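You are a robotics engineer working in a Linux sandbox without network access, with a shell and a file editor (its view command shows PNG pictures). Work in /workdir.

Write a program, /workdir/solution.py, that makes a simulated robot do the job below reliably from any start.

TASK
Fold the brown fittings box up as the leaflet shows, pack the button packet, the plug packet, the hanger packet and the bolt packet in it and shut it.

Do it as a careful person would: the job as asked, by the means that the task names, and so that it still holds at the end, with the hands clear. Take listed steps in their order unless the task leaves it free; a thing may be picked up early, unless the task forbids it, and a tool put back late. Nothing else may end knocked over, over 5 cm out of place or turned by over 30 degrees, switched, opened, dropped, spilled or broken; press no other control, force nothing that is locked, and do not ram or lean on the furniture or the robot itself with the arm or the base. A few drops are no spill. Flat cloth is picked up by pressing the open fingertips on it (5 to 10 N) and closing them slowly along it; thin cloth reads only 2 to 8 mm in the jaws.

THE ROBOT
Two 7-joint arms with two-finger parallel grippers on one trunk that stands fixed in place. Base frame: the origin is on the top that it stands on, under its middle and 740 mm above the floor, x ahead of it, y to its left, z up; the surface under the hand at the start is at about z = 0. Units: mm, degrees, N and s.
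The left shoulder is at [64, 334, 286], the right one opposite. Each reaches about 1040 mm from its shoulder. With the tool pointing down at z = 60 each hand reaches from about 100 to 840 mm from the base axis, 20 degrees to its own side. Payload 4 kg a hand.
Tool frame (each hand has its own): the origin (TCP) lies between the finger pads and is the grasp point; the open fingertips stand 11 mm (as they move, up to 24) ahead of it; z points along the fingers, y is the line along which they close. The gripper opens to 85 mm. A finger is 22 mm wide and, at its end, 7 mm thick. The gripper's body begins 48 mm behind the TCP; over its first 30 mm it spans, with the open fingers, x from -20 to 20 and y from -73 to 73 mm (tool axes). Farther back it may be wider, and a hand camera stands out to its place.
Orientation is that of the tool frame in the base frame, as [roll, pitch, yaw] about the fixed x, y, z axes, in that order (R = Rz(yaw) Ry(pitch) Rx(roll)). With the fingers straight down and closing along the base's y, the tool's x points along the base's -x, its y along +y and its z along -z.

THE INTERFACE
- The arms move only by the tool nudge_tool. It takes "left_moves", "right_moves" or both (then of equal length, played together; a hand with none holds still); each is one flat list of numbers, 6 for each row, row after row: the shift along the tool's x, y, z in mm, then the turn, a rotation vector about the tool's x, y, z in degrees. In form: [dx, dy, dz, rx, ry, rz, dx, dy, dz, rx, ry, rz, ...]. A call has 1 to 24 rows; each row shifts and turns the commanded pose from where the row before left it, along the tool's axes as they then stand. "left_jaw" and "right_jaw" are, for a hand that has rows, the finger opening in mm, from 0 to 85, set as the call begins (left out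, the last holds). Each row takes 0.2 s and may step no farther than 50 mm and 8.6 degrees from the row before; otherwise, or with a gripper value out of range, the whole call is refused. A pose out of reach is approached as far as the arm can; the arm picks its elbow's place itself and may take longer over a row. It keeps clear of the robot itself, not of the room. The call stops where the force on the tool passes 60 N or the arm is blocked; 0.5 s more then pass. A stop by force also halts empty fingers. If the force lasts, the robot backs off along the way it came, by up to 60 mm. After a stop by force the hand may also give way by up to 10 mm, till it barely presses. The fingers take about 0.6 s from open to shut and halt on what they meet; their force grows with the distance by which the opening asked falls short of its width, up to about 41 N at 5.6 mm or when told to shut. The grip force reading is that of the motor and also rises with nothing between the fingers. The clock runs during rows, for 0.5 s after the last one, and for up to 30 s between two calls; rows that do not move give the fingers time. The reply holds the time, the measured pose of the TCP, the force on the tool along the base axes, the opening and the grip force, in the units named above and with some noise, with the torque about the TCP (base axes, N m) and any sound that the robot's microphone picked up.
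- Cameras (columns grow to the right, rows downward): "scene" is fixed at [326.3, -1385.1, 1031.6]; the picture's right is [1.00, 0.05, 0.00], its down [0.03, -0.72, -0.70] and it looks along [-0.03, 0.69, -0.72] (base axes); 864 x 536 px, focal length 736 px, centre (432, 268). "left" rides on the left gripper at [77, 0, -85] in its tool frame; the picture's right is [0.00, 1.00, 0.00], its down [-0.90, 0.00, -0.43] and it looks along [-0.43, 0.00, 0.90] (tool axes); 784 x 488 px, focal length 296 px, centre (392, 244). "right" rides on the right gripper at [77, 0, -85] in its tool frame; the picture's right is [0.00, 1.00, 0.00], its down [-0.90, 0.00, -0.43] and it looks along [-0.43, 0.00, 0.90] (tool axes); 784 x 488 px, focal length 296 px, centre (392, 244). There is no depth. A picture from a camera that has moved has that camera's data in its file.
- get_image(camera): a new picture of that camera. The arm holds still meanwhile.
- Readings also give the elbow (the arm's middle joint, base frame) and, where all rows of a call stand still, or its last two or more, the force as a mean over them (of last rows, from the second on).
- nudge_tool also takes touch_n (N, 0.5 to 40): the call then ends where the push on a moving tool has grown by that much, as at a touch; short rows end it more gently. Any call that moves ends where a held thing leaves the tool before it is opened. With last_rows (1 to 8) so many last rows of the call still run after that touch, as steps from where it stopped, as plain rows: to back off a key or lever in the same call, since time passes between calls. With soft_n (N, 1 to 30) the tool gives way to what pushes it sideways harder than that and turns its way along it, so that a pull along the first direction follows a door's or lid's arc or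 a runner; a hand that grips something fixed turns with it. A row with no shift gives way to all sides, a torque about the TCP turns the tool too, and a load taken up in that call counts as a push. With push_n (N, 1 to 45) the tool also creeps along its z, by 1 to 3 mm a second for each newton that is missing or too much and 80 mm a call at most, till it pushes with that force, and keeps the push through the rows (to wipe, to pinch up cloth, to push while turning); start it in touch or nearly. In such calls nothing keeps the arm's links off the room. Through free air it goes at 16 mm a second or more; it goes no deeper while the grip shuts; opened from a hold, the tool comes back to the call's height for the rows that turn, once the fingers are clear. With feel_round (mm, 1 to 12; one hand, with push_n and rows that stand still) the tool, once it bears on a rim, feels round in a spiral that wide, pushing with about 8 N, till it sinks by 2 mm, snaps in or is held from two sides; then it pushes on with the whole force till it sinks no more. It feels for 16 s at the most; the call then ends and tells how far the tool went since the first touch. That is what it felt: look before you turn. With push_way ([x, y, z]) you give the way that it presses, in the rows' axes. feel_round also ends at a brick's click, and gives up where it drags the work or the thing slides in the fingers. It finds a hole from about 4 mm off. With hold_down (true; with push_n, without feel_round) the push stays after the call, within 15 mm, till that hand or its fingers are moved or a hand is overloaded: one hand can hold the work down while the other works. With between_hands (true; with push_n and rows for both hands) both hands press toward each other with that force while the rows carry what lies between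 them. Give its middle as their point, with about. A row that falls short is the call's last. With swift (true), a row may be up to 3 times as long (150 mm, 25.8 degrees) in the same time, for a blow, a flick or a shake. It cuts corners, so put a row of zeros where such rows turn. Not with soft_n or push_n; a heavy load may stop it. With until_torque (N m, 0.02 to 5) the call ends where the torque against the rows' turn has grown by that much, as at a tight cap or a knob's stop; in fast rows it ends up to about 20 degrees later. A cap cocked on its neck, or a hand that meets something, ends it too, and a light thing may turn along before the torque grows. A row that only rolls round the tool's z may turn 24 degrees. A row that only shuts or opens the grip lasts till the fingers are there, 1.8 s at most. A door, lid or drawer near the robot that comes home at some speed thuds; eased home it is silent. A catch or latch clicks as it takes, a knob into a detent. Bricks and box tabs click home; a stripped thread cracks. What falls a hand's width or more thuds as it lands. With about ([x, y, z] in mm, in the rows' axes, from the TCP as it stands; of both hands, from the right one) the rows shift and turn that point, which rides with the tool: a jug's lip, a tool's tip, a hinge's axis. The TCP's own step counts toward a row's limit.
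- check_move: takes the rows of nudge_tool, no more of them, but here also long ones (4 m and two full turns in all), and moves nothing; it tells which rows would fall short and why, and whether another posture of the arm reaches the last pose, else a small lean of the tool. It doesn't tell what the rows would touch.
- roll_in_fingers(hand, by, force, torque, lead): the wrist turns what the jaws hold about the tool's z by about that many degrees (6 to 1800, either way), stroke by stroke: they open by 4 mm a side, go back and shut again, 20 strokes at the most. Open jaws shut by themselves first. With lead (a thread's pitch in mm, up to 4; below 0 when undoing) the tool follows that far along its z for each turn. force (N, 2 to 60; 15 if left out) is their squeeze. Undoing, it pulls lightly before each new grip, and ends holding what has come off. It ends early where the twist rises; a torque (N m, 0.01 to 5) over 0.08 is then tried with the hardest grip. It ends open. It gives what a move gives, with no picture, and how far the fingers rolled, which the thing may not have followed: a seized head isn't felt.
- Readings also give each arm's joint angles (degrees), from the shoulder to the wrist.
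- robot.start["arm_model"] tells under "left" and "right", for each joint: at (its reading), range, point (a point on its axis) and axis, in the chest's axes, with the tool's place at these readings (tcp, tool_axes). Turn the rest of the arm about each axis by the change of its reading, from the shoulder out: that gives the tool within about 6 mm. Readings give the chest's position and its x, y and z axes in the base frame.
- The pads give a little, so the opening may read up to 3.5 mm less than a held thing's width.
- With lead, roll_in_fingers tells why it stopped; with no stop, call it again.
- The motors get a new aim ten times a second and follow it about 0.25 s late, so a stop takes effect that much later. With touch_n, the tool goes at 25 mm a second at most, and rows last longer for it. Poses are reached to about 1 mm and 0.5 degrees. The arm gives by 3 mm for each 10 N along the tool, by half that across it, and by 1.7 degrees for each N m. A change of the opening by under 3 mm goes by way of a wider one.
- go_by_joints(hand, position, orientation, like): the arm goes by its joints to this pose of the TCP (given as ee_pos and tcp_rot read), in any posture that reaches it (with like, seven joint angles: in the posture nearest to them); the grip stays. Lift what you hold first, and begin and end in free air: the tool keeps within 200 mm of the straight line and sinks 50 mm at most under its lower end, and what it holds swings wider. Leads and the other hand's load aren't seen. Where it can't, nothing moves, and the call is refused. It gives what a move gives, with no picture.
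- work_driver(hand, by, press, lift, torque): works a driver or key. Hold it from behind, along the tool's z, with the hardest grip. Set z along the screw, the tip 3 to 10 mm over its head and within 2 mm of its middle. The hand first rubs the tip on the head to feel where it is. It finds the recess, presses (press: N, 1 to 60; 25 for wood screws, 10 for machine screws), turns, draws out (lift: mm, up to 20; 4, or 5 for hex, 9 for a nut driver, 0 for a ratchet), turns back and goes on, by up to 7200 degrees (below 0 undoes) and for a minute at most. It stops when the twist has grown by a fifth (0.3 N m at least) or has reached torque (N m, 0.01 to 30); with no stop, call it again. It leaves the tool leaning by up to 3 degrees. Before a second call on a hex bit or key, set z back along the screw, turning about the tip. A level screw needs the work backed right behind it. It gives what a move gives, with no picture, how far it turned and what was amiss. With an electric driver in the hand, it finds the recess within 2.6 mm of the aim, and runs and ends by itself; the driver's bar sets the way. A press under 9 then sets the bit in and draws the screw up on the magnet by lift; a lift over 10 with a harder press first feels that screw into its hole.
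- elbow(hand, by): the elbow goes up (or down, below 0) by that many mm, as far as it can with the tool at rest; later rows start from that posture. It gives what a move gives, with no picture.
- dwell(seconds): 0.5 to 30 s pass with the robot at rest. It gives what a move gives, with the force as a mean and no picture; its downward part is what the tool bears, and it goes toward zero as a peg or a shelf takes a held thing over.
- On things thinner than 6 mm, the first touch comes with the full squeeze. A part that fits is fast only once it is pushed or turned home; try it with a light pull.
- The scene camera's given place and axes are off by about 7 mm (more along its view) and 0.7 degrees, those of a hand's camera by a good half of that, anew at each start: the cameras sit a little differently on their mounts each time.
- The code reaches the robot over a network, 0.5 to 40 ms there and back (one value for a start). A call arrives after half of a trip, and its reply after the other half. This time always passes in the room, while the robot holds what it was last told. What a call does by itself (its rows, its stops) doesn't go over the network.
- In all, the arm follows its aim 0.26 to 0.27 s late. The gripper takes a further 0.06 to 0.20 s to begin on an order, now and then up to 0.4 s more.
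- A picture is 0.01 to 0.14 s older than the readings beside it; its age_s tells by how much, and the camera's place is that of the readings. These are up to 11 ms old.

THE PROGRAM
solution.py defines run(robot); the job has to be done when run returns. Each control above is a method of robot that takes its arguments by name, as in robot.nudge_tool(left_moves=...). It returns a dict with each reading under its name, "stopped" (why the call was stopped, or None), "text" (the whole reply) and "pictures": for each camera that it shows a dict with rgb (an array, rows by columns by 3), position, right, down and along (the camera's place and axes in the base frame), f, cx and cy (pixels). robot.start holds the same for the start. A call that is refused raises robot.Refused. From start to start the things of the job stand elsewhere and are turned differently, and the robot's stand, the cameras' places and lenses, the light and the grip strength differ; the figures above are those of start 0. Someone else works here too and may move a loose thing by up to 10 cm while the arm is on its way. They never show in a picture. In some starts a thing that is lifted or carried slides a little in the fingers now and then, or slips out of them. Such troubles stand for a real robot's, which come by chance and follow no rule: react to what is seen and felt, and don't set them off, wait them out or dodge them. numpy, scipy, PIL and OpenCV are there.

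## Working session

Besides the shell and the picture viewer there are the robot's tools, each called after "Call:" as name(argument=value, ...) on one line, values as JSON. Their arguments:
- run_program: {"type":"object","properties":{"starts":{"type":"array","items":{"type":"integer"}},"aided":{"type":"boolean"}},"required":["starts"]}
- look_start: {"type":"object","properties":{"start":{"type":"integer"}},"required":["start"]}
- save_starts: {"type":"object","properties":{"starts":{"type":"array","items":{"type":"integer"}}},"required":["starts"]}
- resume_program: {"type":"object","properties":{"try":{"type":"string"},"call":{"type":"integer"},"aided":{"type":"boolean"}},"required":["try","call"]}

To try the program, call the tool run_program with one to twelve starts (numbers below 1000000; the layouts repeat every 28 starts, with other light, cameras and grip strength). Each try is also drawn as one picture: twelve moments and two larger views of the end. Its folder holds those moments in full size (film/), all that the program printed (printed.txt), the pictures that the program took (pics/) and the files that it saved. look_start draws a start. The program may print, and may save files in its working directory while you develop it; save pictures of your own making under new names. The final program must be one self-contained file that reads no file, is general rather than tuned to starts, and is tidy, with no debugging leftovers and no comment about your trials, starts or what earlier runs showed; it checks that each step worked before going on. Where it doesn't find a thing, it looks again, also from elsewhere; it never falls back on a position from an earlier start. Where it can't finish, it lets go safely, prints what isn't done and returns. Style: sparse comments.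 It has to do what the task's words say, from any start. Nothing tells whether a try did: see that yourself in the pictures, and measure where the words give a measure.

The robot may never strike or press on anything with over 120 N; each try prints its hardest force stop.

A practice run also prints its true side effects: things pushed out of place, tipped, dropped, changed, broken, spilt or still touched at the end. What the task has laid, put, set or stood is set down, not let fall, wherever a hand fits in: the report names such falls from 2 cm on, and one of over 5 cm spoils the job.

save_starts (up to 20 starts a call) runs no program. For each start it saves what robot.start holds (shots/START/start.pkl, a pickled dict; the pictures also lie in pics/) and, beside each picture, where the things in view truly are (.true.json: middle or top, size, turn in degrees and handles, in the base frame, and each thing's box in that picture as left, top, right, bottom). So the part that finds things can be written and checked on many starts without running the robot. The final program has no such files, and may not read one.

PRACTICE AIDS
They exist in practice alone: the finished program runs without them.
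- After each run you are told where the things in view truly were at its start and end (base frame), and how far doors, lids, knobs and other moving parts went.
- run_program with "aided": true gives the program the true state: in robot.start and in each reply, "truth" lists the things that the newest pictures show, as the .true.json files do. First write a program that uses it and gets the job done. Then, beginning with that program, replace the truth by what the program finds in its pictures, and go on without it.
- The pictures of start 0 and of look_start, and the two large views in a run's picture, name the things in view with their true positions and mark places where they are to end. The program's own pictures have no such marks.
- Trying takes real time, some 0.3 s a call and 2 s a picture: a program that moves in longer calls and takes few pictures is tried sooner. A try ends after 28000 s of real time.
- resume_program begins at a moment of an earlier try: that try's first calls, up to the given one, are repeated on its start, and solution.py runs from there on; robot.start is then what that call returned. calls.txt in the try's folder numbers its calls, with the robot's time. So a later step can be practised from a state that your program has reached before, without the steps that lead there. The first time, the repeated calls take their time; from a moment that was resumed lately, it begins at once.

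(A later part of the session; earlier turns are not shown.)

```bash
cd /workdir && sed -i 's/grid=(job.planner.corner, job.planner.packer)/grid=(job.planner.corner,)/' dev/tail.py && ./build fails=3 && cat src/e_ways.py
```

```text
2003 lines
# ---------------------------------------------------------------- ways of doing each step
# A way has a jaw opening, the box frame poses that it needs room for (the first one in free air)
# and a perform method. A way of holding the box also has a release method.

HOVER = 105
AMPLE = 22
STIFFNESS = vec(2.2, 2.2, 3.3)
SLOTS = {"button": (-39, 35), "plug": (40, 35), "hanger": (-39, -25), "bolt": (41, -25)}


class Pad:
    """Tool poses by where the outer finger's inner tip corner is: how far out from a line, how high."""

    def __init__(self, origin, out, flip, skew=0):
        self.origin, self.out, self.flip, self.skew = origin, out, flip, skew

    def at(self, far, high, jaw=40, lean=8):
        z, y = -self.out * sin(lean) - Z * cos(lean), Z * sin(lean) - self.out * cos(lean)
        corner = self.origin + self.out * far + Z * (high + 11 * abs(sin(self.skew)))
        return turn(self.out, self.skew, corner) @ tool(corner + y * jaw / 2 - z * tip_length(jaw), z, y * self.flip)

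    def shut(self, far, high, lean=20):
        """The same by the inner edge of the shut fingertips."""
        return self.at(far + 6.5 * cos(lean), high - 6.5 * sin(lean), 0, lean)


def crease_point(name, along):
    panel = PANELS[name]
    return vec(*panel.hinge, 0) + np.abs(np.cross(Z, panel.out)) * along


def touching(point, normal, attitude):
    """Shut fingers in that attitude with their tips against a face at point."""
    return pose(point + normal * (np.abs(normal @ attitude[:3, :2]) @ (11, 6.5))) @ attitude


def pry(arm, out, push, arc, away):
    """Presses a finger on a flat panel's edge, at arc[0], and lifts the panel along the arc by friction."""
    for _ in range(3):
        floor, depth = arm.land(pose(out * 9) @ arc[0]) - 0.5, 8
        for _ in range(4):
            shift = pose(Z * floor - out * depth)
            arm.move(shift @ arc[0], step=8)
            missing = push - arm.force() @ out
            note("  pry", floor, depth, arm=arm)
            if abs(missing) < 2.5:
                break
            depth += np.clip(missing / 2, -3, 3)
        arm.move(*(shift @ T for T in arc[1:]))
        note("  lifted", arm=arm)
        lifted = arm.force() @ out > 2.5
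        arm.move(*away, step=14)
        if lifted:
            return
    raise Failed("the card's edge slipped off the finger")


class Press:
    """Holds the card down with shut fingers."""
    jaw = 0

    def __init__(self, spot, toward, lean, roll, force=40):
        self.attitude, self.lean, self.force = pointing((0, 0, 0), toward, lean, roll), lean, force
        down = pose(spot + Z * (np.abs(self.attitude[2, :2]) @ (11, 6.5))) @ self.attitude
        self.poses = [raised(down, HOVER - spot[2]), down]

    def bear(self, arm, force):
        """Lands and corrects the aim till the push is straight down."""
        arm.land(self.poses[1])
        for wanted in np.minimum((10, 22, 40, 40, 40), force):
            missing = Z * wanted - arm.force()
            if wanted == force and norm(missing * (2, 2, 1)) < 1.5 + force / 10:
                break
            arm.move(inv(arm.frame) @ arm.aim @ pose(-missing @ self.attitude[:3, :3] / STIFFNESS), step=3)
            note("  bear", arm=arm)

    def perform(self, arm):
        self.bear(arm, self.force)

    def release(self, arm):
        T = arm.here()
        arm.move(T, raised(T, 10), raised(T, max(self.poses[0][2, 3] - T[2, 3], 30)))

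    def drag(self, arm, shift):
        self.bear(arm, 8)
        arm.move(pose(shift) @ inv(arm.frame) @ arm.aim, step=6)
        note("  drag", arm=arm)
        self.release(arm)


class Pinch:
    """Holds a standing wall between the fingers."""

    def __init__(self, name, along, skew, flip):
        self.jaw, self.thickness, inset = (28, 9.6, 3.5) if name == "front" else (56, CARD, 0)
        out = PANELS[name].out
        spot = crease_point(name, along) - out * inset + Z * (26 if name in WINGS else 31)
        upright = Pad(spot, out, flip).at(0, 0, 0, 0)
        down = turn(np.cross(Z, np.abs(np.cross(Z, out))), skew, spot) @ upright
        self.wide = pose(out * (6 if name in SIDES else 0)) @ down
        self.name, self.lean, self.poses = name, abs(skew), [raised(self.wide, HOVER - 31), down]

    def perform(self, arm):
        arm.lower(self.wide)
        arm.move(self.poses[1], step=2, jaw=22)
        arm.grip(0)
        note("  pinch", arm=arm)
        self.check(arm)

    def check(self, arm):
        if not -2.2 < arm.width() - self.thickness < 3:
            raise Failed("the wall isn't between the fingers")

    def release(self, arm):
        arm.grip(min(self.jaw, 40))
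        arm.move(raised(inv(arm.frame) @ arm.aim, HOVER - 31))


class Fold:
    """Lifts a flat panel and bends it past upright, so that it springs back to about upright."""
    jaw = 40

    def __init__(self, name, along, flip, length, angle):
        self.pad, self.length, self.angle = Pad(crease_point(name, along), PANELS[name].out, flip), length, angle
        self.poses = [self.pad.at(length + 9, HOVER), self.pad.at(length + 9, 0), self.against(100),
                      self.against(angle)]

    def against(self, angle):
        radius = 0.71 * self.length
        return self.pad.at(radius * cos(angle) + 1.5 * sin(angle), 1.5 + radius * sin(angle) - 1.5 * cos(angle))

    def perform(self, arm):
        at, L = self.pad.at, self.length
        arc = [at(8 + (L - 8) * cos(a), (L - 4) * sin(a)) for a in (0, 3, *range(8, 51, 7))]
        pry(arm, self.pad.out, 13, arc, [at(L - 6, 0.6 * L), at(L + 7, 0.35 * L)])
        arm.move(at(L + 6, 4), *(at((L - 3) * cos(a), L * sin(a) - 13) for a in (20, 30, 40, 50)),
                 *map(self.against, np.linspace(70, self.angle, 6)), step=12)
        arm.dwell(6)
        note("  bent", arm=arm)
        bent = arm.force() @ (self.pad.out * sin(self.angle) - Z * cos(self.angle)) > 1.2
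        arm.move(*map(self.against, np.linspace(self.angle, 60, 5)), at(25, 75), self.poses[0])
        if not bent:
            raise Failed("the panel wasn't felt to bend")


class Ear:
    """Sweeps an ear in round its crease, then sets its side upright again."""
    jaw = 0

    def __init__(self, name, toward, lean, roll):
        _, self.sx, self.sy = name
        self.attitude = pointing((0, 0, 0), atan(self.sy * sin(toward), self.sx * cos(toward)), lean, roll)
        self.poses = [raised(self.against(-26), HOVER - 12), *map(self.against, (-26, 40, 90, 142)),
                      self.beside(122, 35)]

    def against(self, angle):
        radius, z = np.interp(angle, (0, 90), (47, 38)), np.interp(angle, (20, 60, 110), (12, 20, 36))
        along = vec(-self.sx * sin(angle), self.sy * cos(angle), 0)
        normal = vec(self.sx * cos(angle), self.sy * sin(angle), 0)
        crease = vec(self.sx * (SIDE_X + 0.2 * z), self.sy * 78.2, z)
        return touching(crease + along * radius + normal * 2, normal, self.attitude)

    def beside(self, x, z):
        return touching(vec(self.sx * x, self.sy * 50, z), self.sx * X, self.attitude)

    def perform(self, arm):
        arm.lower(self.against(-26))
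        arm.move(*map(self.against, np.linspace(-12, 142, 12)))
        arm.dwell(6)
        note("  ear", arm=arm)
        arm.move(*(raised(self.against(a), z) for a, z in ((118, 4), (94, 14), (70, 26), (70, 55))),
                 self.beside(122, 75), self.beside(122, 35))
        arm.move(self.beside(87, 35), touch_n=7)
        arm.dwell(2)
        note("  side", arm=arm)
        arm.move(self.beside(112, 38), self.beside(112, 80), self.poses[0])


class LiftFront:
    """Lifts the front wall by the side edge of the inner wall."""
    jaw = 0

    def __init__(self, sx, roll):
        self.sx, self.roll = sx, roll
        self.poses = [self.at(103, -170, HOVER), self.at(103, -170, 0), self.at(84, -132, 72)]

    def at(self, x, y, z):
        return pointing((self.sx * x, y, z), 90 - 90 * self.sx, 1, self.roll)

    def perform(self, arm):
        arc = [self.at(92.5, -END_Y - 88 * cos(a), 87 * sin(a)) for a in (0, 4, 8, 13, 18, 24, 30, 37, 44, 50, 56)]
        pry(arm, self.sx * X, 12, arc, [self.at(106, -131, 72), self.at(106, -170, 60)])
        arm.move(self.poses[0])


class RollFront:
    """Raises the front wall, rolls the inner wall over the ears and presses its tabs home."""
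    jaw = 44

    def __init__(self, flip, skew):
        self.pad = pad = Pad(np.zeros(3), -Y, flip, skew)
        self.poses = [pad.shut(212, HOVER), pad.shut(212, 12), pad.shut(45, 55), pad.at(160, 42, 55, 38),
                      pad.at(84, 42, 55, 38), pad.at(84, 7, 30, -3), pad.at(77, HOVER, 0, 0)]

    def perform(self, arm):
        at, shut, clicks = self.pad.at, self.pad.shut, arm.rig.clicks
        arm.grip(0)
        arm.lower(shut(212, 12))
        arm.move(shut(175, 12), shut(150, 40), shut(125, 68), shut(100, 80), step=14)
        note("  up", arm=arm)
        over = [(a, np.interp(a, (45, 80), (0, 13))) for a in (0, 20, 40, 60, 75, 90, 105)]
        arm.move(*(shut(END_Y - 27 * sin(a) + 1.5 * cos(a) - ahead * cos(20),
                        54.5 + 27 * cos(a) + 1.5 * sin(a) + ahead * sin(20)) for a, ahead in over), step=3)
        arm.dwell(4)
        note("  over", arm=arm)
        arm.move(shut(60, 80), shut(90, 90), shut(130, 90), shut(190, 90), step=15)
        note("  free", arm=arm)
        arm.grip(55)
        arm.move(at(200, 60, 55, 30), at(185, 42, 55, 34), at(160, 42, 55, 38))
        arm.move(at(83.7, 42, 55, 38), step=12)
        note("  in", arm=arm)
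        for jaw, z, lean in ((48, 42, 30), (44, 42, 20), (44, 42, 10), (40, 40, 3), (37, 24, 0), (33, 8, 0),
                             (25, 7, -2), (17, 7, -3), (12, 7, -3), (0, 7, -3)):
            arm.move(at(83.7, z, max(jaw, 10), lean), jaw=jaw, step=4, swing=3, rest=2)
            note("  roll", jaw, z, arm=arm)
            if norm(arm.force()) > 28:
                raise Failed("the inner wall jammed")
        arm.grip(25)
        arm.move(at(91.2, 75, 25, 0))
        arm.grip(0)
        for x in (0, -25, 25):
            arm.move(pose(X * x) @ at(76.5, 62, 0, 0))
            arm.move(pose(X * x) @ at(76.5, 46, 0, 0), step=2, touch_n=24)
            note("  click", arm.rig.clicks, arm=arm)
            arm.move(pose(X * x) @ at(76.5, 62, 0, 0))
            if arm.rig.clicks >= clicks + 2:
                break
        arm.move(self.poses[-1])
        if arm.rig.clicks < 2:
            raise Failed("the tabs didn't click home")


class Reach:
    """Stands for the room that a hand needs to put packets in."""
    jaw, lean = 48, 0

    def __init__(self, roll):
        self.poses = [pointing((x, y, z), roll=roll) for (x, y), z in zip(SLOTS.values(), (HOVER, 9, 9, 9))]
        self.poses.append(raised(self.poses[0], 9 - HOVER))


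class LiftBack(Pinch):
    """Breaks the back wall's crease, lifting the lid by a wing."""

    def __init__(self, name, skew, flip):
        super().__init__(name, 225, skew, flip)
        self.jaw = 40
        self.poses += [self.lifted(30), self.lifted(56), self.lifted(56) @ pose(-Z * 50)]

    def lifted(self, angle):
        pads = apply(self.poses[1], Z * 14)[0]
        spot = apply(turn(X, angle, vec(0, END_Y, 1.5)), pads + Y * angle / 40)[0]
        return pose(spot - pads) @ turn(X, 0.55 * angle, pads) @ self.poses[1]

    def perform(self, arm):
        super().perform(arm)
        arm.move(*map(self.lifted, np.linspace(5, 56, 11)), rest=10)
        note("  back", arm=arm)
        self.check(arm)
        arm.grip(30)
        arm.move(self.poses[-1])


class Steady(Press):
    """Bears on the front wall, and from there tucks the flap in."""

    def __init__(self, toward, lean, roll):
        super().__init__(vec(0, -81, RIM - 2), toward, lean, roll, 15)
        self.poses += [self.edge(-125, 76), self.edge(-70, 84), self.edge(-70, 66)]

    def edge(self, y, z):
        return touching(vec(0, y, z - 3), -Y, self.attitude)


class Shut:
    """Raises the back wall and brings the lid down while the other hand tucks the flap in."""
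    jaw = 0

    def __init__(self, lean, skew, flip):
        self.at, self.lean = Pad(np.zeros(3), Y, flip, skew).shut, lean
        self.poses = [self.at(335, 140, 30), self.at(335, 14, 30), self.behind(45), self.behind(88), self.over(45),
                      self.upon(20), self.at(-20, 54, lean)]

    def behind(self, angle):
        return self.at(END_Y + 1.5 + 185 * cos(angle), 1.5 + 185 * sin(angle), 30)

    def over(self, angle):
        return self.at(END_Y + 1.5 - 120 * sin(angle), RIM + 120 * cos(angle), max(30 - angle / 2, self.lean))

    def upon(self, slope, y=10):
        heel = 13 * max(sin(self.lean - slope), 0)
        return self.at(y, 54 + (1.5 + heel + (END_Y - y) * sin(slope)) / cos(slope), self.lean)

    def perform(self, arm, other, hold):
        arm.lower(self.poses[1])
        arm.lower(self.at(277, 12, 30))
        for poses in (map(self.behind, (20, 30, 40, 50)), map(self.behind, (60, 70, 80, 88)),
                      map(self.over, (8, 15, 23, 30, 38, 45))):
            arm.move(*poses, step=20)
            note("  raise", arm=arm)
            if norm(arm.force()) > 15:
                raise Failed("the lid jammed")
        other.move(raised(other.here(), 15), rest=1)
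        other.aim = other.measured()
        other.move(hold.edge(-125, 76))
        arm.move(*map(self.upon, (40, 32, 25)), step=6)
        note("  25", arm=arm)
        other.move(hold.edge(-115, 86))
        other.move(hold.edge(-71, 84), step=5)
        note("  tuck", arm=other)
        stages = ((23, -70, 81), (21, -69.5, 78), (19, -69.5, 75.5), (17, -69.5, 73), (15, -70, 70.5),
                  (13, -70.5, 68), (11.5, -71, 67), (10, -71.5, 66))
        arm.rig.play({arm: [arm.frame @ self.upon(slope) for slope, _, _ in stages],
                      other: [other.frame @ hold.edge(y, z) for _, y, z in stages]})
        note("  10", arm=arm)
        other.move(hold.edge(-125, 90), hold.edge(-125, HOVER))
        if arm.move(*map(self.upon, (7, 4, 2)), step=3, touch_n=12):
            raise Failed("the lid didn't go in")
        arm.move(self.upon(0), step=3)
        note("  0", arm=arm)
        front = raised(self.upon(0, -20), -1.5)
        arm.move(raised(self.upon(0), 9), raised(front, 10), front, step=10)
        arm.dwell(6)
        note("  front", arm=arm)
        arm.move(raised(front, 15), self.over(45))


Step = namedtuple("Step", "options swept trodden")


def presses(spots, rolls=(0, 90, 180, 270)):
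    attitudes = [(0, 0, roll) for roll in range(0, 360, 45)] + list(product(range(0, 360, 45), (16, 27, 38), rolls))
    return [Press(vec(*spot, CARD), *attitude) for spot in spots for attitude in attitudes]


def pinches(names, grips):
    return [Pinch(name, along, skew, flip) for name in names for along, skew in grips for flip in (1, -1)]


def phase_shapes(name):
    """The card before and after the phase that this step belongs to."""
    index = next(k for k, phase in enumerate(PHASES) if name in phase)
    return [shape_after(frozenset(sum(PHASES[:k], []))) for k in (index, index + 1)]


def hands_apart(way, hold):
    (a, ra), (b, rb) = ((apply(np.array(w.poses), hand_spheres(w.jaw)[:, :3]), hand_spheres(w.jaw)[:, 3])
                        for w in (way, hold))
    return (norm(a[:, None, :, None] - b[None, :, None], axis=-1) - ra[:, None] - rb).min()


@cache
def step_for(name):
    """The pairs of a working and a holding way that can do a step, each with a score, and the room it sweeps."""
    flips, rolls, skews, lifted = (1, -1), (0, 180), (0, 18, -18), ["base"]
    if name in SIDES:
        ways = [Fold(name, along, flip, 53.3, 137) for along in (0, 25, -25) for flip in flips]
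        holds = presses([(-20 * name[1], y) for y in (-20, 20, -48, 48)])
        lifted = [ear for ear in EARS if ear[1] == name[1]]
    elif name in EARS:
        ways = [Ear(name, *attitude, roll) for attitude in ((20, 18), (0, 13), (-25, 13)) for roll in rolls]
        holds = presses([(-20 * name[1], -15 * name[2]), (15 * name[1], -15 * name[2])])
    elif name == "front":
        ways, holds = [LiftFront(sx, roll) for sx in flips for roll in rolls], presses([(0, -45)])
        lifted = ["front", "inner"]
    elif name == "inner":
        ways, holds = [RollFront(flip, skew) for skew in skews for flip in flips], pinches(SIDES, ((38, 0), (25, 14), (15, 28)))
    elif name in PACKING:
        around = at_height(rectangle(-125, 125, -120, 330), 0)
        return Step([(AMPLE, Reach(roll), None) for roll in rolls], np.zeros((1, 3)), around)
    elif name == "back":
        ways = [LiftBack(wing, skew, flip) for skew in (14, 0, 28) for wing in WINGS for flip in flips]
        holds, lifted = presses([(0, -15), (0, 20)]), ["back", "lid"]
    elif name == "lid":
        ways = [Shut(lean, skew, flip) for skew in skews for lean in (8, 30) for flip in flips]
        holds = [Steady(*attitude) for attitude in product((-90, -125, -55), (17, 28), (0, 90, 270))]
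    elif name == "flap":
        ways, holds = [Fold(name, 0, flip, 45.5, 119) for flip in flips], presses([(0, 180), (0, 155)])
        lifted = [name]
    else:
        ways = [Fold(name, along, flip, 45.3, 157) for along in (245, 225) for flip in flips]
        holds, lifted = presses([(-15 * name[1], 190), (-25 * name[1], 165)]), [name]
    holds = [hold for hold in holds if all(
        shape.gap(apply(hold.poses[1], hand_spheres(0)[4:, :3]), hand_spheres(0)[4:, 3]) > 3
        for shape in phase_shapes(name))]
    options = [(min(3 * (hands_apart(way, hold) - 2), AMPLE - max(hold.lean - 20, 0) / 5), way, hold)
               for way in ways for hold in holds]
    tips = np.vstack([apply(T, hand_spheres(way.jaw)[:4, :3]) for way in ways for T in way.poses])
    return Step(sorted((option for option in options if option[0] > 6), key=lambda option: -option[0]),
                hull(np.vstack([PANELS[panel].corners for panel in lifted])), tips[tips[:, 2] < 50])
```

```bash
cd /workdir && cat src/d_arms.py src/b_box.py
```

```text
# ---------------------------------------------------------------- moving

ENOUGH = 20


class Room:
    """The fixed things: the table (its y toward the wall), the walls, the leaflet and the robot's trunk."""
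    CORNER, VOXEL = vec(-1000, -1400, 0), 15

    def __init__(self, table, leaflet):
        self.table, self.leaflet = table, leaflet
        layer = np.moveaxis(np.mgrid[:150, :188, :1], 0, -1) * self.VOXEL + self.CORNER
        solid = TRUNK + [(shoulder * (1, 1, 0), shoulder + Z * UPPER_ARM, 67) for shoulder in SHOULDER.values()]
        self.field = np.dstack([np.minimum(self.furniture_gap(layer + Z * z), self.trunk_gap(layer + Z * z, solid))
                                for z in range(0, 900, self.VOXEL)])

    @staticmethod
    def local(place, points):
        x, y = points[..., 0] - place[0], points[..., 1] - place[1]
        return x * cos(place[2]) + y * sin(place[2]), y * cos(place[2]) - x * sin(place[2])

    @staticmethod
    def trunk_gap(points, parts=TRUNK):
        return np.min([segment_distance(points, a, b) - radius for a, b, radius in parts], 0) - 4

    def on_table(self, points):
        x, y = self.local(self.table, points)
        return np.minimum(TABLE_SIZE[0] / 2 - np.abs(x), TABLE_SIZE[1] / 2 - np.abs(y))

    def furniture_gap(self, points):
        x, y = self.local(self.leaflet, points)
        z = points[..., 2]
        side = np.abs(x) - 210
        profile = np.maximum(np.maximum(y - 96, z - 265), z * sin(30) - (y + 96) * cos(30))
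        leaflet = np.where((side > 0) & (profile > 0), np.hypot(side, profile), np.maximum(side, profile))
        x, y = self.local(self.table, points)
        return np.min([leaflet - 12, TABLE_SIZE[1] / 2 - 10 - y, TABLE_SIZE[0] / 2 + 260 - np.abs(x)], 0)

    def gap(self, posture):
        voxels = np.moveaxis((posture.centres - self.CORNER) / self.VOXEL, -1, 0)
        hand = ndimage.map_coordinates(self.field, voxels, order=1, mode="nearest") - posture.radii
        centres, radii = posture.limb_spheres()
        limbs = np.minimum(self.furniture_gap(centres), self.trunk_gap(centres, TRUNK[-1:])) - radii
        return np.minimum(hand.min(-1), limbs.min(-1))

    def margin(self, hand, frames, poses, jaw):
        """For each frame, the least room to spare at any of the poses given in it; below 0 there is none."""
        margin = np.full(len(frames), 99.0)
        for tip in apply(np.array(poses), hand_spheres(jaw)[:2, :3]).reshape(-1, 3):
            if (frames[:, 2] @ (*tip, 1) < 20).any():
                margin = np.minimum(margin, self.on_table(apply(frames, tip)[:, 0]) - 12)
        for measure, T in product((Posture.range_margin, self.gap), poses):
            alive = margin > 0
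            if alive.any():
                margin[alive] = np.minimum(margin[alive], measure(Posture(hand, frames[alive] @ T, jaw)))
        return margin


class Rig:
    """The link to the robot."""

    def __init__(self, robot):
        self.robot, self.reply, self.clicks, self.mounts = robot, robot.start, 0, Mounts()

    def call(self, control, **arguments):
        try:
            self.reply = getattr(self.robot, control)(**arguments)
        except self.robot.Refused as refusal:
            raise Refused(f"the robot refused a move: {refusal}") from refusal
        self.clicks += str(self.reply.get("heard")).count("click")

    def look(self, *cameras):
        return [View(camera, self.robot.get_image(camera=camera)["pictures"][camera], self.mounts)
                for camera in cameras]

    def play(self, paths, **options):
        """Takes each arm along its path, a pose to a row. Tells whether a touch ended it."""
        first, restarts = 0, 0
        while first < max(map(len, paths.values())):
            arguments = {}
            for arm, path in paths.items():
                arguments.update(arm.order(path[first:first + 24]))
            self.call("nudge_tool", **arguments, **options)
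            stopped = self.reply["stopped"] or next((key for key in self.reply if "out of reach" in key), None)
            if not stopped:
                first += 24
                continue
            for arm in paths:
                arm.aim = arm.measured()
            if "as much as was asked" in stopped:
                return True
            restarts += 1
            if "left the tool" not in stopped or restarts > 5 or any(arm.width() < 1 for arm in paths):
                raise Failed(stopped)
            first += int(stopped.split("row ")[1].split()[0]) - 1 if "in row" in stopped else 24
        return False


class Arm:
    """One arm. Poses and forces are in self.frame, except for aim and measured."""

    def __init__(self, rig, hand):
        self.rig, self.hand, self.frame = rig, hand, np.eye(4)
        self.aim, self.jaw, self.ordered_jaw, self.idle = self.measured(), 85, 85, np.zeros(3)

    def reading(self, name):
        return np.array(self.rig.reply[f"{self.hand}_{name}"], float)

    def measured(self):
        axes = Rotation.from_euler("xyz", self.reading("tcp_rot"), degrees=True).as_matrix()
        return pose(self.reading("ee_pos"), axes)

    def here(self):
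        return inv(self.frame) @ self.measured()

    def posture(self):
        return Posture(self.hand, self.measured(), np.clip(self.width(), 0, 85))

    def width(self):
        return float(self.reading("gripper_width"))

    def force(self):
        return (self.reading("contact_force") - self.idle) @ self.frame[:3, :3]

    def order(self, path):
        rows = []
        for T in path:
            shift, rotation = np.round(difference(self.aim, T), 1)
            self.aim = stepped(self.aim, shift, rotation)
            rows += shift.tolist() + rotation.tolist()
        arguments = {f"{self.hand}_moves": rows}
        if self.jaw != self.ordered_jaw:
            arguments[f"{self.hand}_jaw"] = self.ordered_jaw = float(self.jaw)
        return arguments

    def move(self, *poses, step=30, swing=7, rest=0, jaw=None, **options):
        self.jaw = self.jaw if jaw is None else jaw
        path = [self.aim]
        for T in poses:
            start = path[-1]
            shift, rotation = difference(start, self.frame @ T)
            count = max(1, int(np.ceil(max(norm(shift) / step, norm(rotation) / swing))))
            path += [stepped(start, shift * k / count, rotation * k / count) for k in range(1, count + 1)]
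        return self.rig.play({self: path[1:] + path[-1:] * rest}, **options)

    def grip(self, jaw):
        if jaw != self.jaw:
            self.move(rest=1, jaw=jaw)

    def settle(self, jaw):
        """Sets the opening and zeroes the force, in free air."""
        self.move(rest=3, jaw=jaw)
        self.idle = self.reading("contact_force")

    def dwell(self, seconds):
        self.rig.call("dwell", seconds=seconds)

    def lower(self, T):
        if self.move(T, touch_n=6):
            raise Failed(f"something was in the {self.hand} hand's way")

    def land(self, T):
        """Goes down till it touches near T. Gives the height above T."""
        self.lower(raised(T, 7))
        if not self.move(raised(T, -8), step=3, touch_n=3):
            raise Failed(f"the {self.hand} hand met nothing to bear on")
        return self.here()[2, 3] - T[2, 3]

    def raise_elbow(self):
        sunk = self.posture().elbow[2] - self.reading("elbow")[2]
        if sunk > 5:
            self.rig.call("elbow", hand=self.hand, by=float(sunk + 20))
            note("  elbow", sunk, self.reading("joint angles"))

    def jump(self, T):
        """Goes by the joints to a pose in the base frame."""
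        angles = Rotation.from_matrix(T[:3, :3]).as_euler("xyz", degrees=True)
        self.rig.call("go_by_joints", hand=self.hand, position=T[:3, 3].tolist(), orientation=angles.tolist(),
                      like=Posture(self.hand, T).joints.tolist())
        self.aim = T
        if self.rig.reply["stopped"]:
            self.aim = self.measured()
            raise Failed(self.rig.reply["stopped"])

    def routes(self, T, gap):
        """Lists of poses by which the joints can take the tool to T, given a posture's clearance."""
        start, goal = self.reading("joint angles"), Posture(self.hand, T).joints
        jaw = np.clip(self.width(), 0, 85)
        needed = [min(gap(Posture(self.hand, end[None], jaw))[0] - 3, ENOUGH) for end in (self.measured(), T)]
        share = np.linspace(0, 1, 25)

        def clear(a, b, first, last):
            joints = a[..., None, :] + (b - a)[..., None, :] * share[:, None]
            poses = forward(self.hand, joints.reshape(-1, 7))
            spots = poses[:, :3, 3].reshape(-1, len(share), 3)
            near, far = spots[:, :1], spots[:, -1:]
            least = np.minimum(first + norm(spots - near, axis=2) / 20, last + norm(spots - far, axis=2) / 20)
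            good = gap(Posture(self.hand, poses, jaw)).reshape(least.shape) > np.minimum(least, ENOUGH)
            good &= segment_distance(spots, near, far + 0.01) < 185
            return (good & (spots[..., 2] > np.minimum(near, far)[..., 2] - 40)).all(1)

        if clear(start, goal, *needed)[0]:
            yield [T]
        random = np.random.default_rng(0)
        trees = [[[start]], [[goal]]]
        for _ in range(30):
            nodes = np.array([trail[-1] for trail in min(trees, key=len)])
            joints = np.vstack([random.choice(nodes, 90), start + (goal - start) * random.random((60, 1))])
            joints += random.normal(0, random.uniform(5, 45, (150, 1)), (150, 7)) * (0.7, 0.7, 0, 1, 1, 1, 1.5)
            vias = Posture(self.hand, forward(self.hand, joints), jaw)
            joints = vias.joints[(vias.range_margin() > 5) & (gap(vias) > ENOUGH)]
            reached = [{}, {}]
            for tree, found, least in zip(trees, reached, needed):
                nodes = np.array([trail[-1] for trail in tree])
                nearest = norm(joints[:, None] - nodes, axis=2).argmin(1)
                for k in np.flatnonzero(clear(nodes[nearest], joints, np.where(nearest, ENOUGH, least)[:, None], ENOUGH)):
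                    found[k] = tree[nearest[k]] + [joints[k]]
                tree += found.values()
            trails = [np.array(reached[0][k] + reached[1][k][-2::-1]) for k in reached[0] if k in reached[1]]
            if trails:
                trail = min(trails, key=lambda trail: norm(np.diff(trail, axis=0), axis=1).sum())
                yield [*forward(self.hand, trail[1:-1]), T]


# ---------------------------------------------------------------- the things of the job

Panel = namedtuple("Panel", "parent hinge out corners")
Packet = namedtuple("Packet", "size hues")

CARD = 3.0
SIDE_X, END_Y, LID_X, LID_END, RIM = 86.5, 81.6, 81.7, 287.6, 56.0
TABLE_SIZE = (1300, 720)
PACKETS = {"button": Packet((66, 40, 20), (255, 325)), "plug": Packet((64, 42, 18), (41, 66)),
           "hanger": Packet((70, 40, 18), (95, 175)), "bolt": Packet((62, 36, 18), (195, 240))}
SIDES = [("side", sx) for sx in (1, -1)]
EARS = [("ear", sx, sy) for sy in (-1, 1) for sx in (1, -1)]
WINGS = [("wing", sx) for sx in (1, -1)]
PACKING = [("pack", hand) for hand in HANDS]
PHASES = [SIDES, EARS, ["front"], ["inner"], WINGS + ["flap"], ["back"], PACKING, ["lid"]]


def cut_blank():
    def whole(half):
        return half + [(-x, y) for x, y in half[::-1]]

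    panels = {"base": Panel(None, (0, 0), Y, rectangle(-SIDE_X, SIDE_X, -END_Y, END_Y)),
              "front": Panel("base", (0, -END_Y), -Y, rectangle(-88, 88, -134.6, -END_Y)),
              "top": Panel("front", (0, -134.6), -Y, rectangle(-84.5, 84.5, -141.5, -134.6)),
              "inner": Panel("top", (0, -141.5), -Y, whole([(84.5, -141.5), (81, -193), (67, -193), (64, -196),
                                                            (32, -196), (29, -193)])),
              "back": Panel("base", (0, END_Y), Y, rectangle(-88, 88, END_Y, 134.9)),
              "lid": Panel("back", (0, 134.9), Y, rectangle(-83, 83, 134.9, LID_END)),
              "flap": Panel("lid", (0, LID_END), Y, whole([(77, LID_END), (66, 333.1)]))}
    ear = vec((90, 78.2), (138, 78.2), (138, 118), (128.2, 138.4), (90, 138.4))
    wing = vec((LID_X, 141), (92, 145), (104, 153), (116.5, 169.5), (127, 190), (127, 264), (LID_X, 282))
    for sx in (1, -1):
        panels["side", sx] = Panel("base", (sx * SIDE_X, 0), sx * X, rectangle(sx * SIDE_X, sx * 139.8, -78.2, 78.2))
        panels["wing", sx] = Panel("lid", (sx * LID_X, 0), sx * X, wing * (sx, 1))
        for sy in (1, -1):
            panels["ear", sx, sy] = Panel(("side", sx), (0, sy * 78.2), sy * Y, ear * (sx, sy))
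    return panels


PANELS = cut_blank()


def crease_ranges(done):
    """Least and greatest angle of each crease, once the steps in done are done."""
    ranges = {name: (0, 0) for name in PANELS}
    for names, span in ((SIDES, (66, 92)), (EARS, (62, 98)), (WINGS, (76, 100)), (["flap"], (54, 84))):
        ranges.update({name: span for name in names if name in done})
    if "front" in done:
        ranges["front"] = (10, 32)
    if "inner" in done:
        ranges.update({name: (90, 90) for name in SIDES + EARS[:2] + ["front", "top", "inner"]})
    if "back" in done:
        ranges["back"] = (4, 24)
    if "lid" in done:
        ranges.update({name: (90, 90) for name in PANELS if name != "base"})
    return ranges


def panel_poses(angles):
    poses = {None: np.eye(4)}
    for name, panel in PANELS.items():
        poses[name] = poses[panel.parent] @ turn(np.cross(panel.out, Z), angles[name], vec(*panel.hinge, CARD / 2))
    return poses


class Shape:
    """The card at one stage of the job, in the box frame."""

    def __init__(self, done):
        ranges = crease_ranges(done)
        extremes = [panel_poses({name: span[i if name in EARS else j] for name, span in ranges.items()})
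                    for i, j in product((0, 1), repeat=2)]
        self.poses = panel_poses({name: np.mean(span) for name, span in ranges.items()})
        self.faces, edges, directions, cloud = [], [], [], []
        for name, panel in PANELS.items():
            firm = all(np.allclose(self.poses[name], poses[name]) for poses in extremes)
            points, outward = outline(panel.corners, 6)
            for poses in extremes[:1 if firm else 4]:
                self.faces += [apply(poses[name], at_height(panel.corners, z)) for z in (0, CARD)]
                cloud.append(apply(poses[name], points + Z * CARD / 2))
            if firm:
                T = self.poses[name]
                edges.append(np.stack([apply(T, points), apply(T, points + Z * CARD)], 1))
                directions.append(np.stack([outward, np.cross(Z, outward)], 1) @ T[:3, :3].T)
        self.edges, self.directions, cloud = np.vstack(edges), np.vstack(directions), np.vstack(cloud)
        standing = cloud[cloud[:, 2] > 6]
        self.tree = cKDTree(np.vstack([standing, -Z * 1000]))
        self.shadow, self.standing = hull(cloud), hull(standing)

    def gap(self, centres, radii):
        return (self.tree.query(centres, distance_upper_bound=90)[0] - radii).min(-1) - CARD / 2

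    def points_on(self, name):
        points = outline(PANELS[name].corners, 8)[0]
        return apply(self.poses[name], np.vstack([points * k + points.mean(0) * (1 - k) for k in (0.3, 0.55, 0.8)]))

    def flat_outline(self):
        """Points and normals along the free edges of what still lies flat."""
        flat = [panel.corners for name, panel in PANELS.items() if self.poses[name][2, 2] > 0.9]
        points, normals = (np.vstack(part) for part in zip(*(outline(corners, 8) for corners in flat)))
        free = [all(cv2.pointPolygonTest(np.float32(corners), tuple(q[:2]), False) < 0 for corners in flat)
                for q in points + normals * 8]
        return points[free], normals[free]


def hull(points):
    """Points on the table along the convex outline of these."""
    if len(points) == 0:
        return points
    corners = cv2.approxPolyDP(cv2.convexHull(np.float32(points[:, :2])), 3, True)[:, 0]
    return np.vstack([at_height(corners, 0), outline(corners, 30)[0]])


@cache
def shape_after(done):
    return Shape(done)
```

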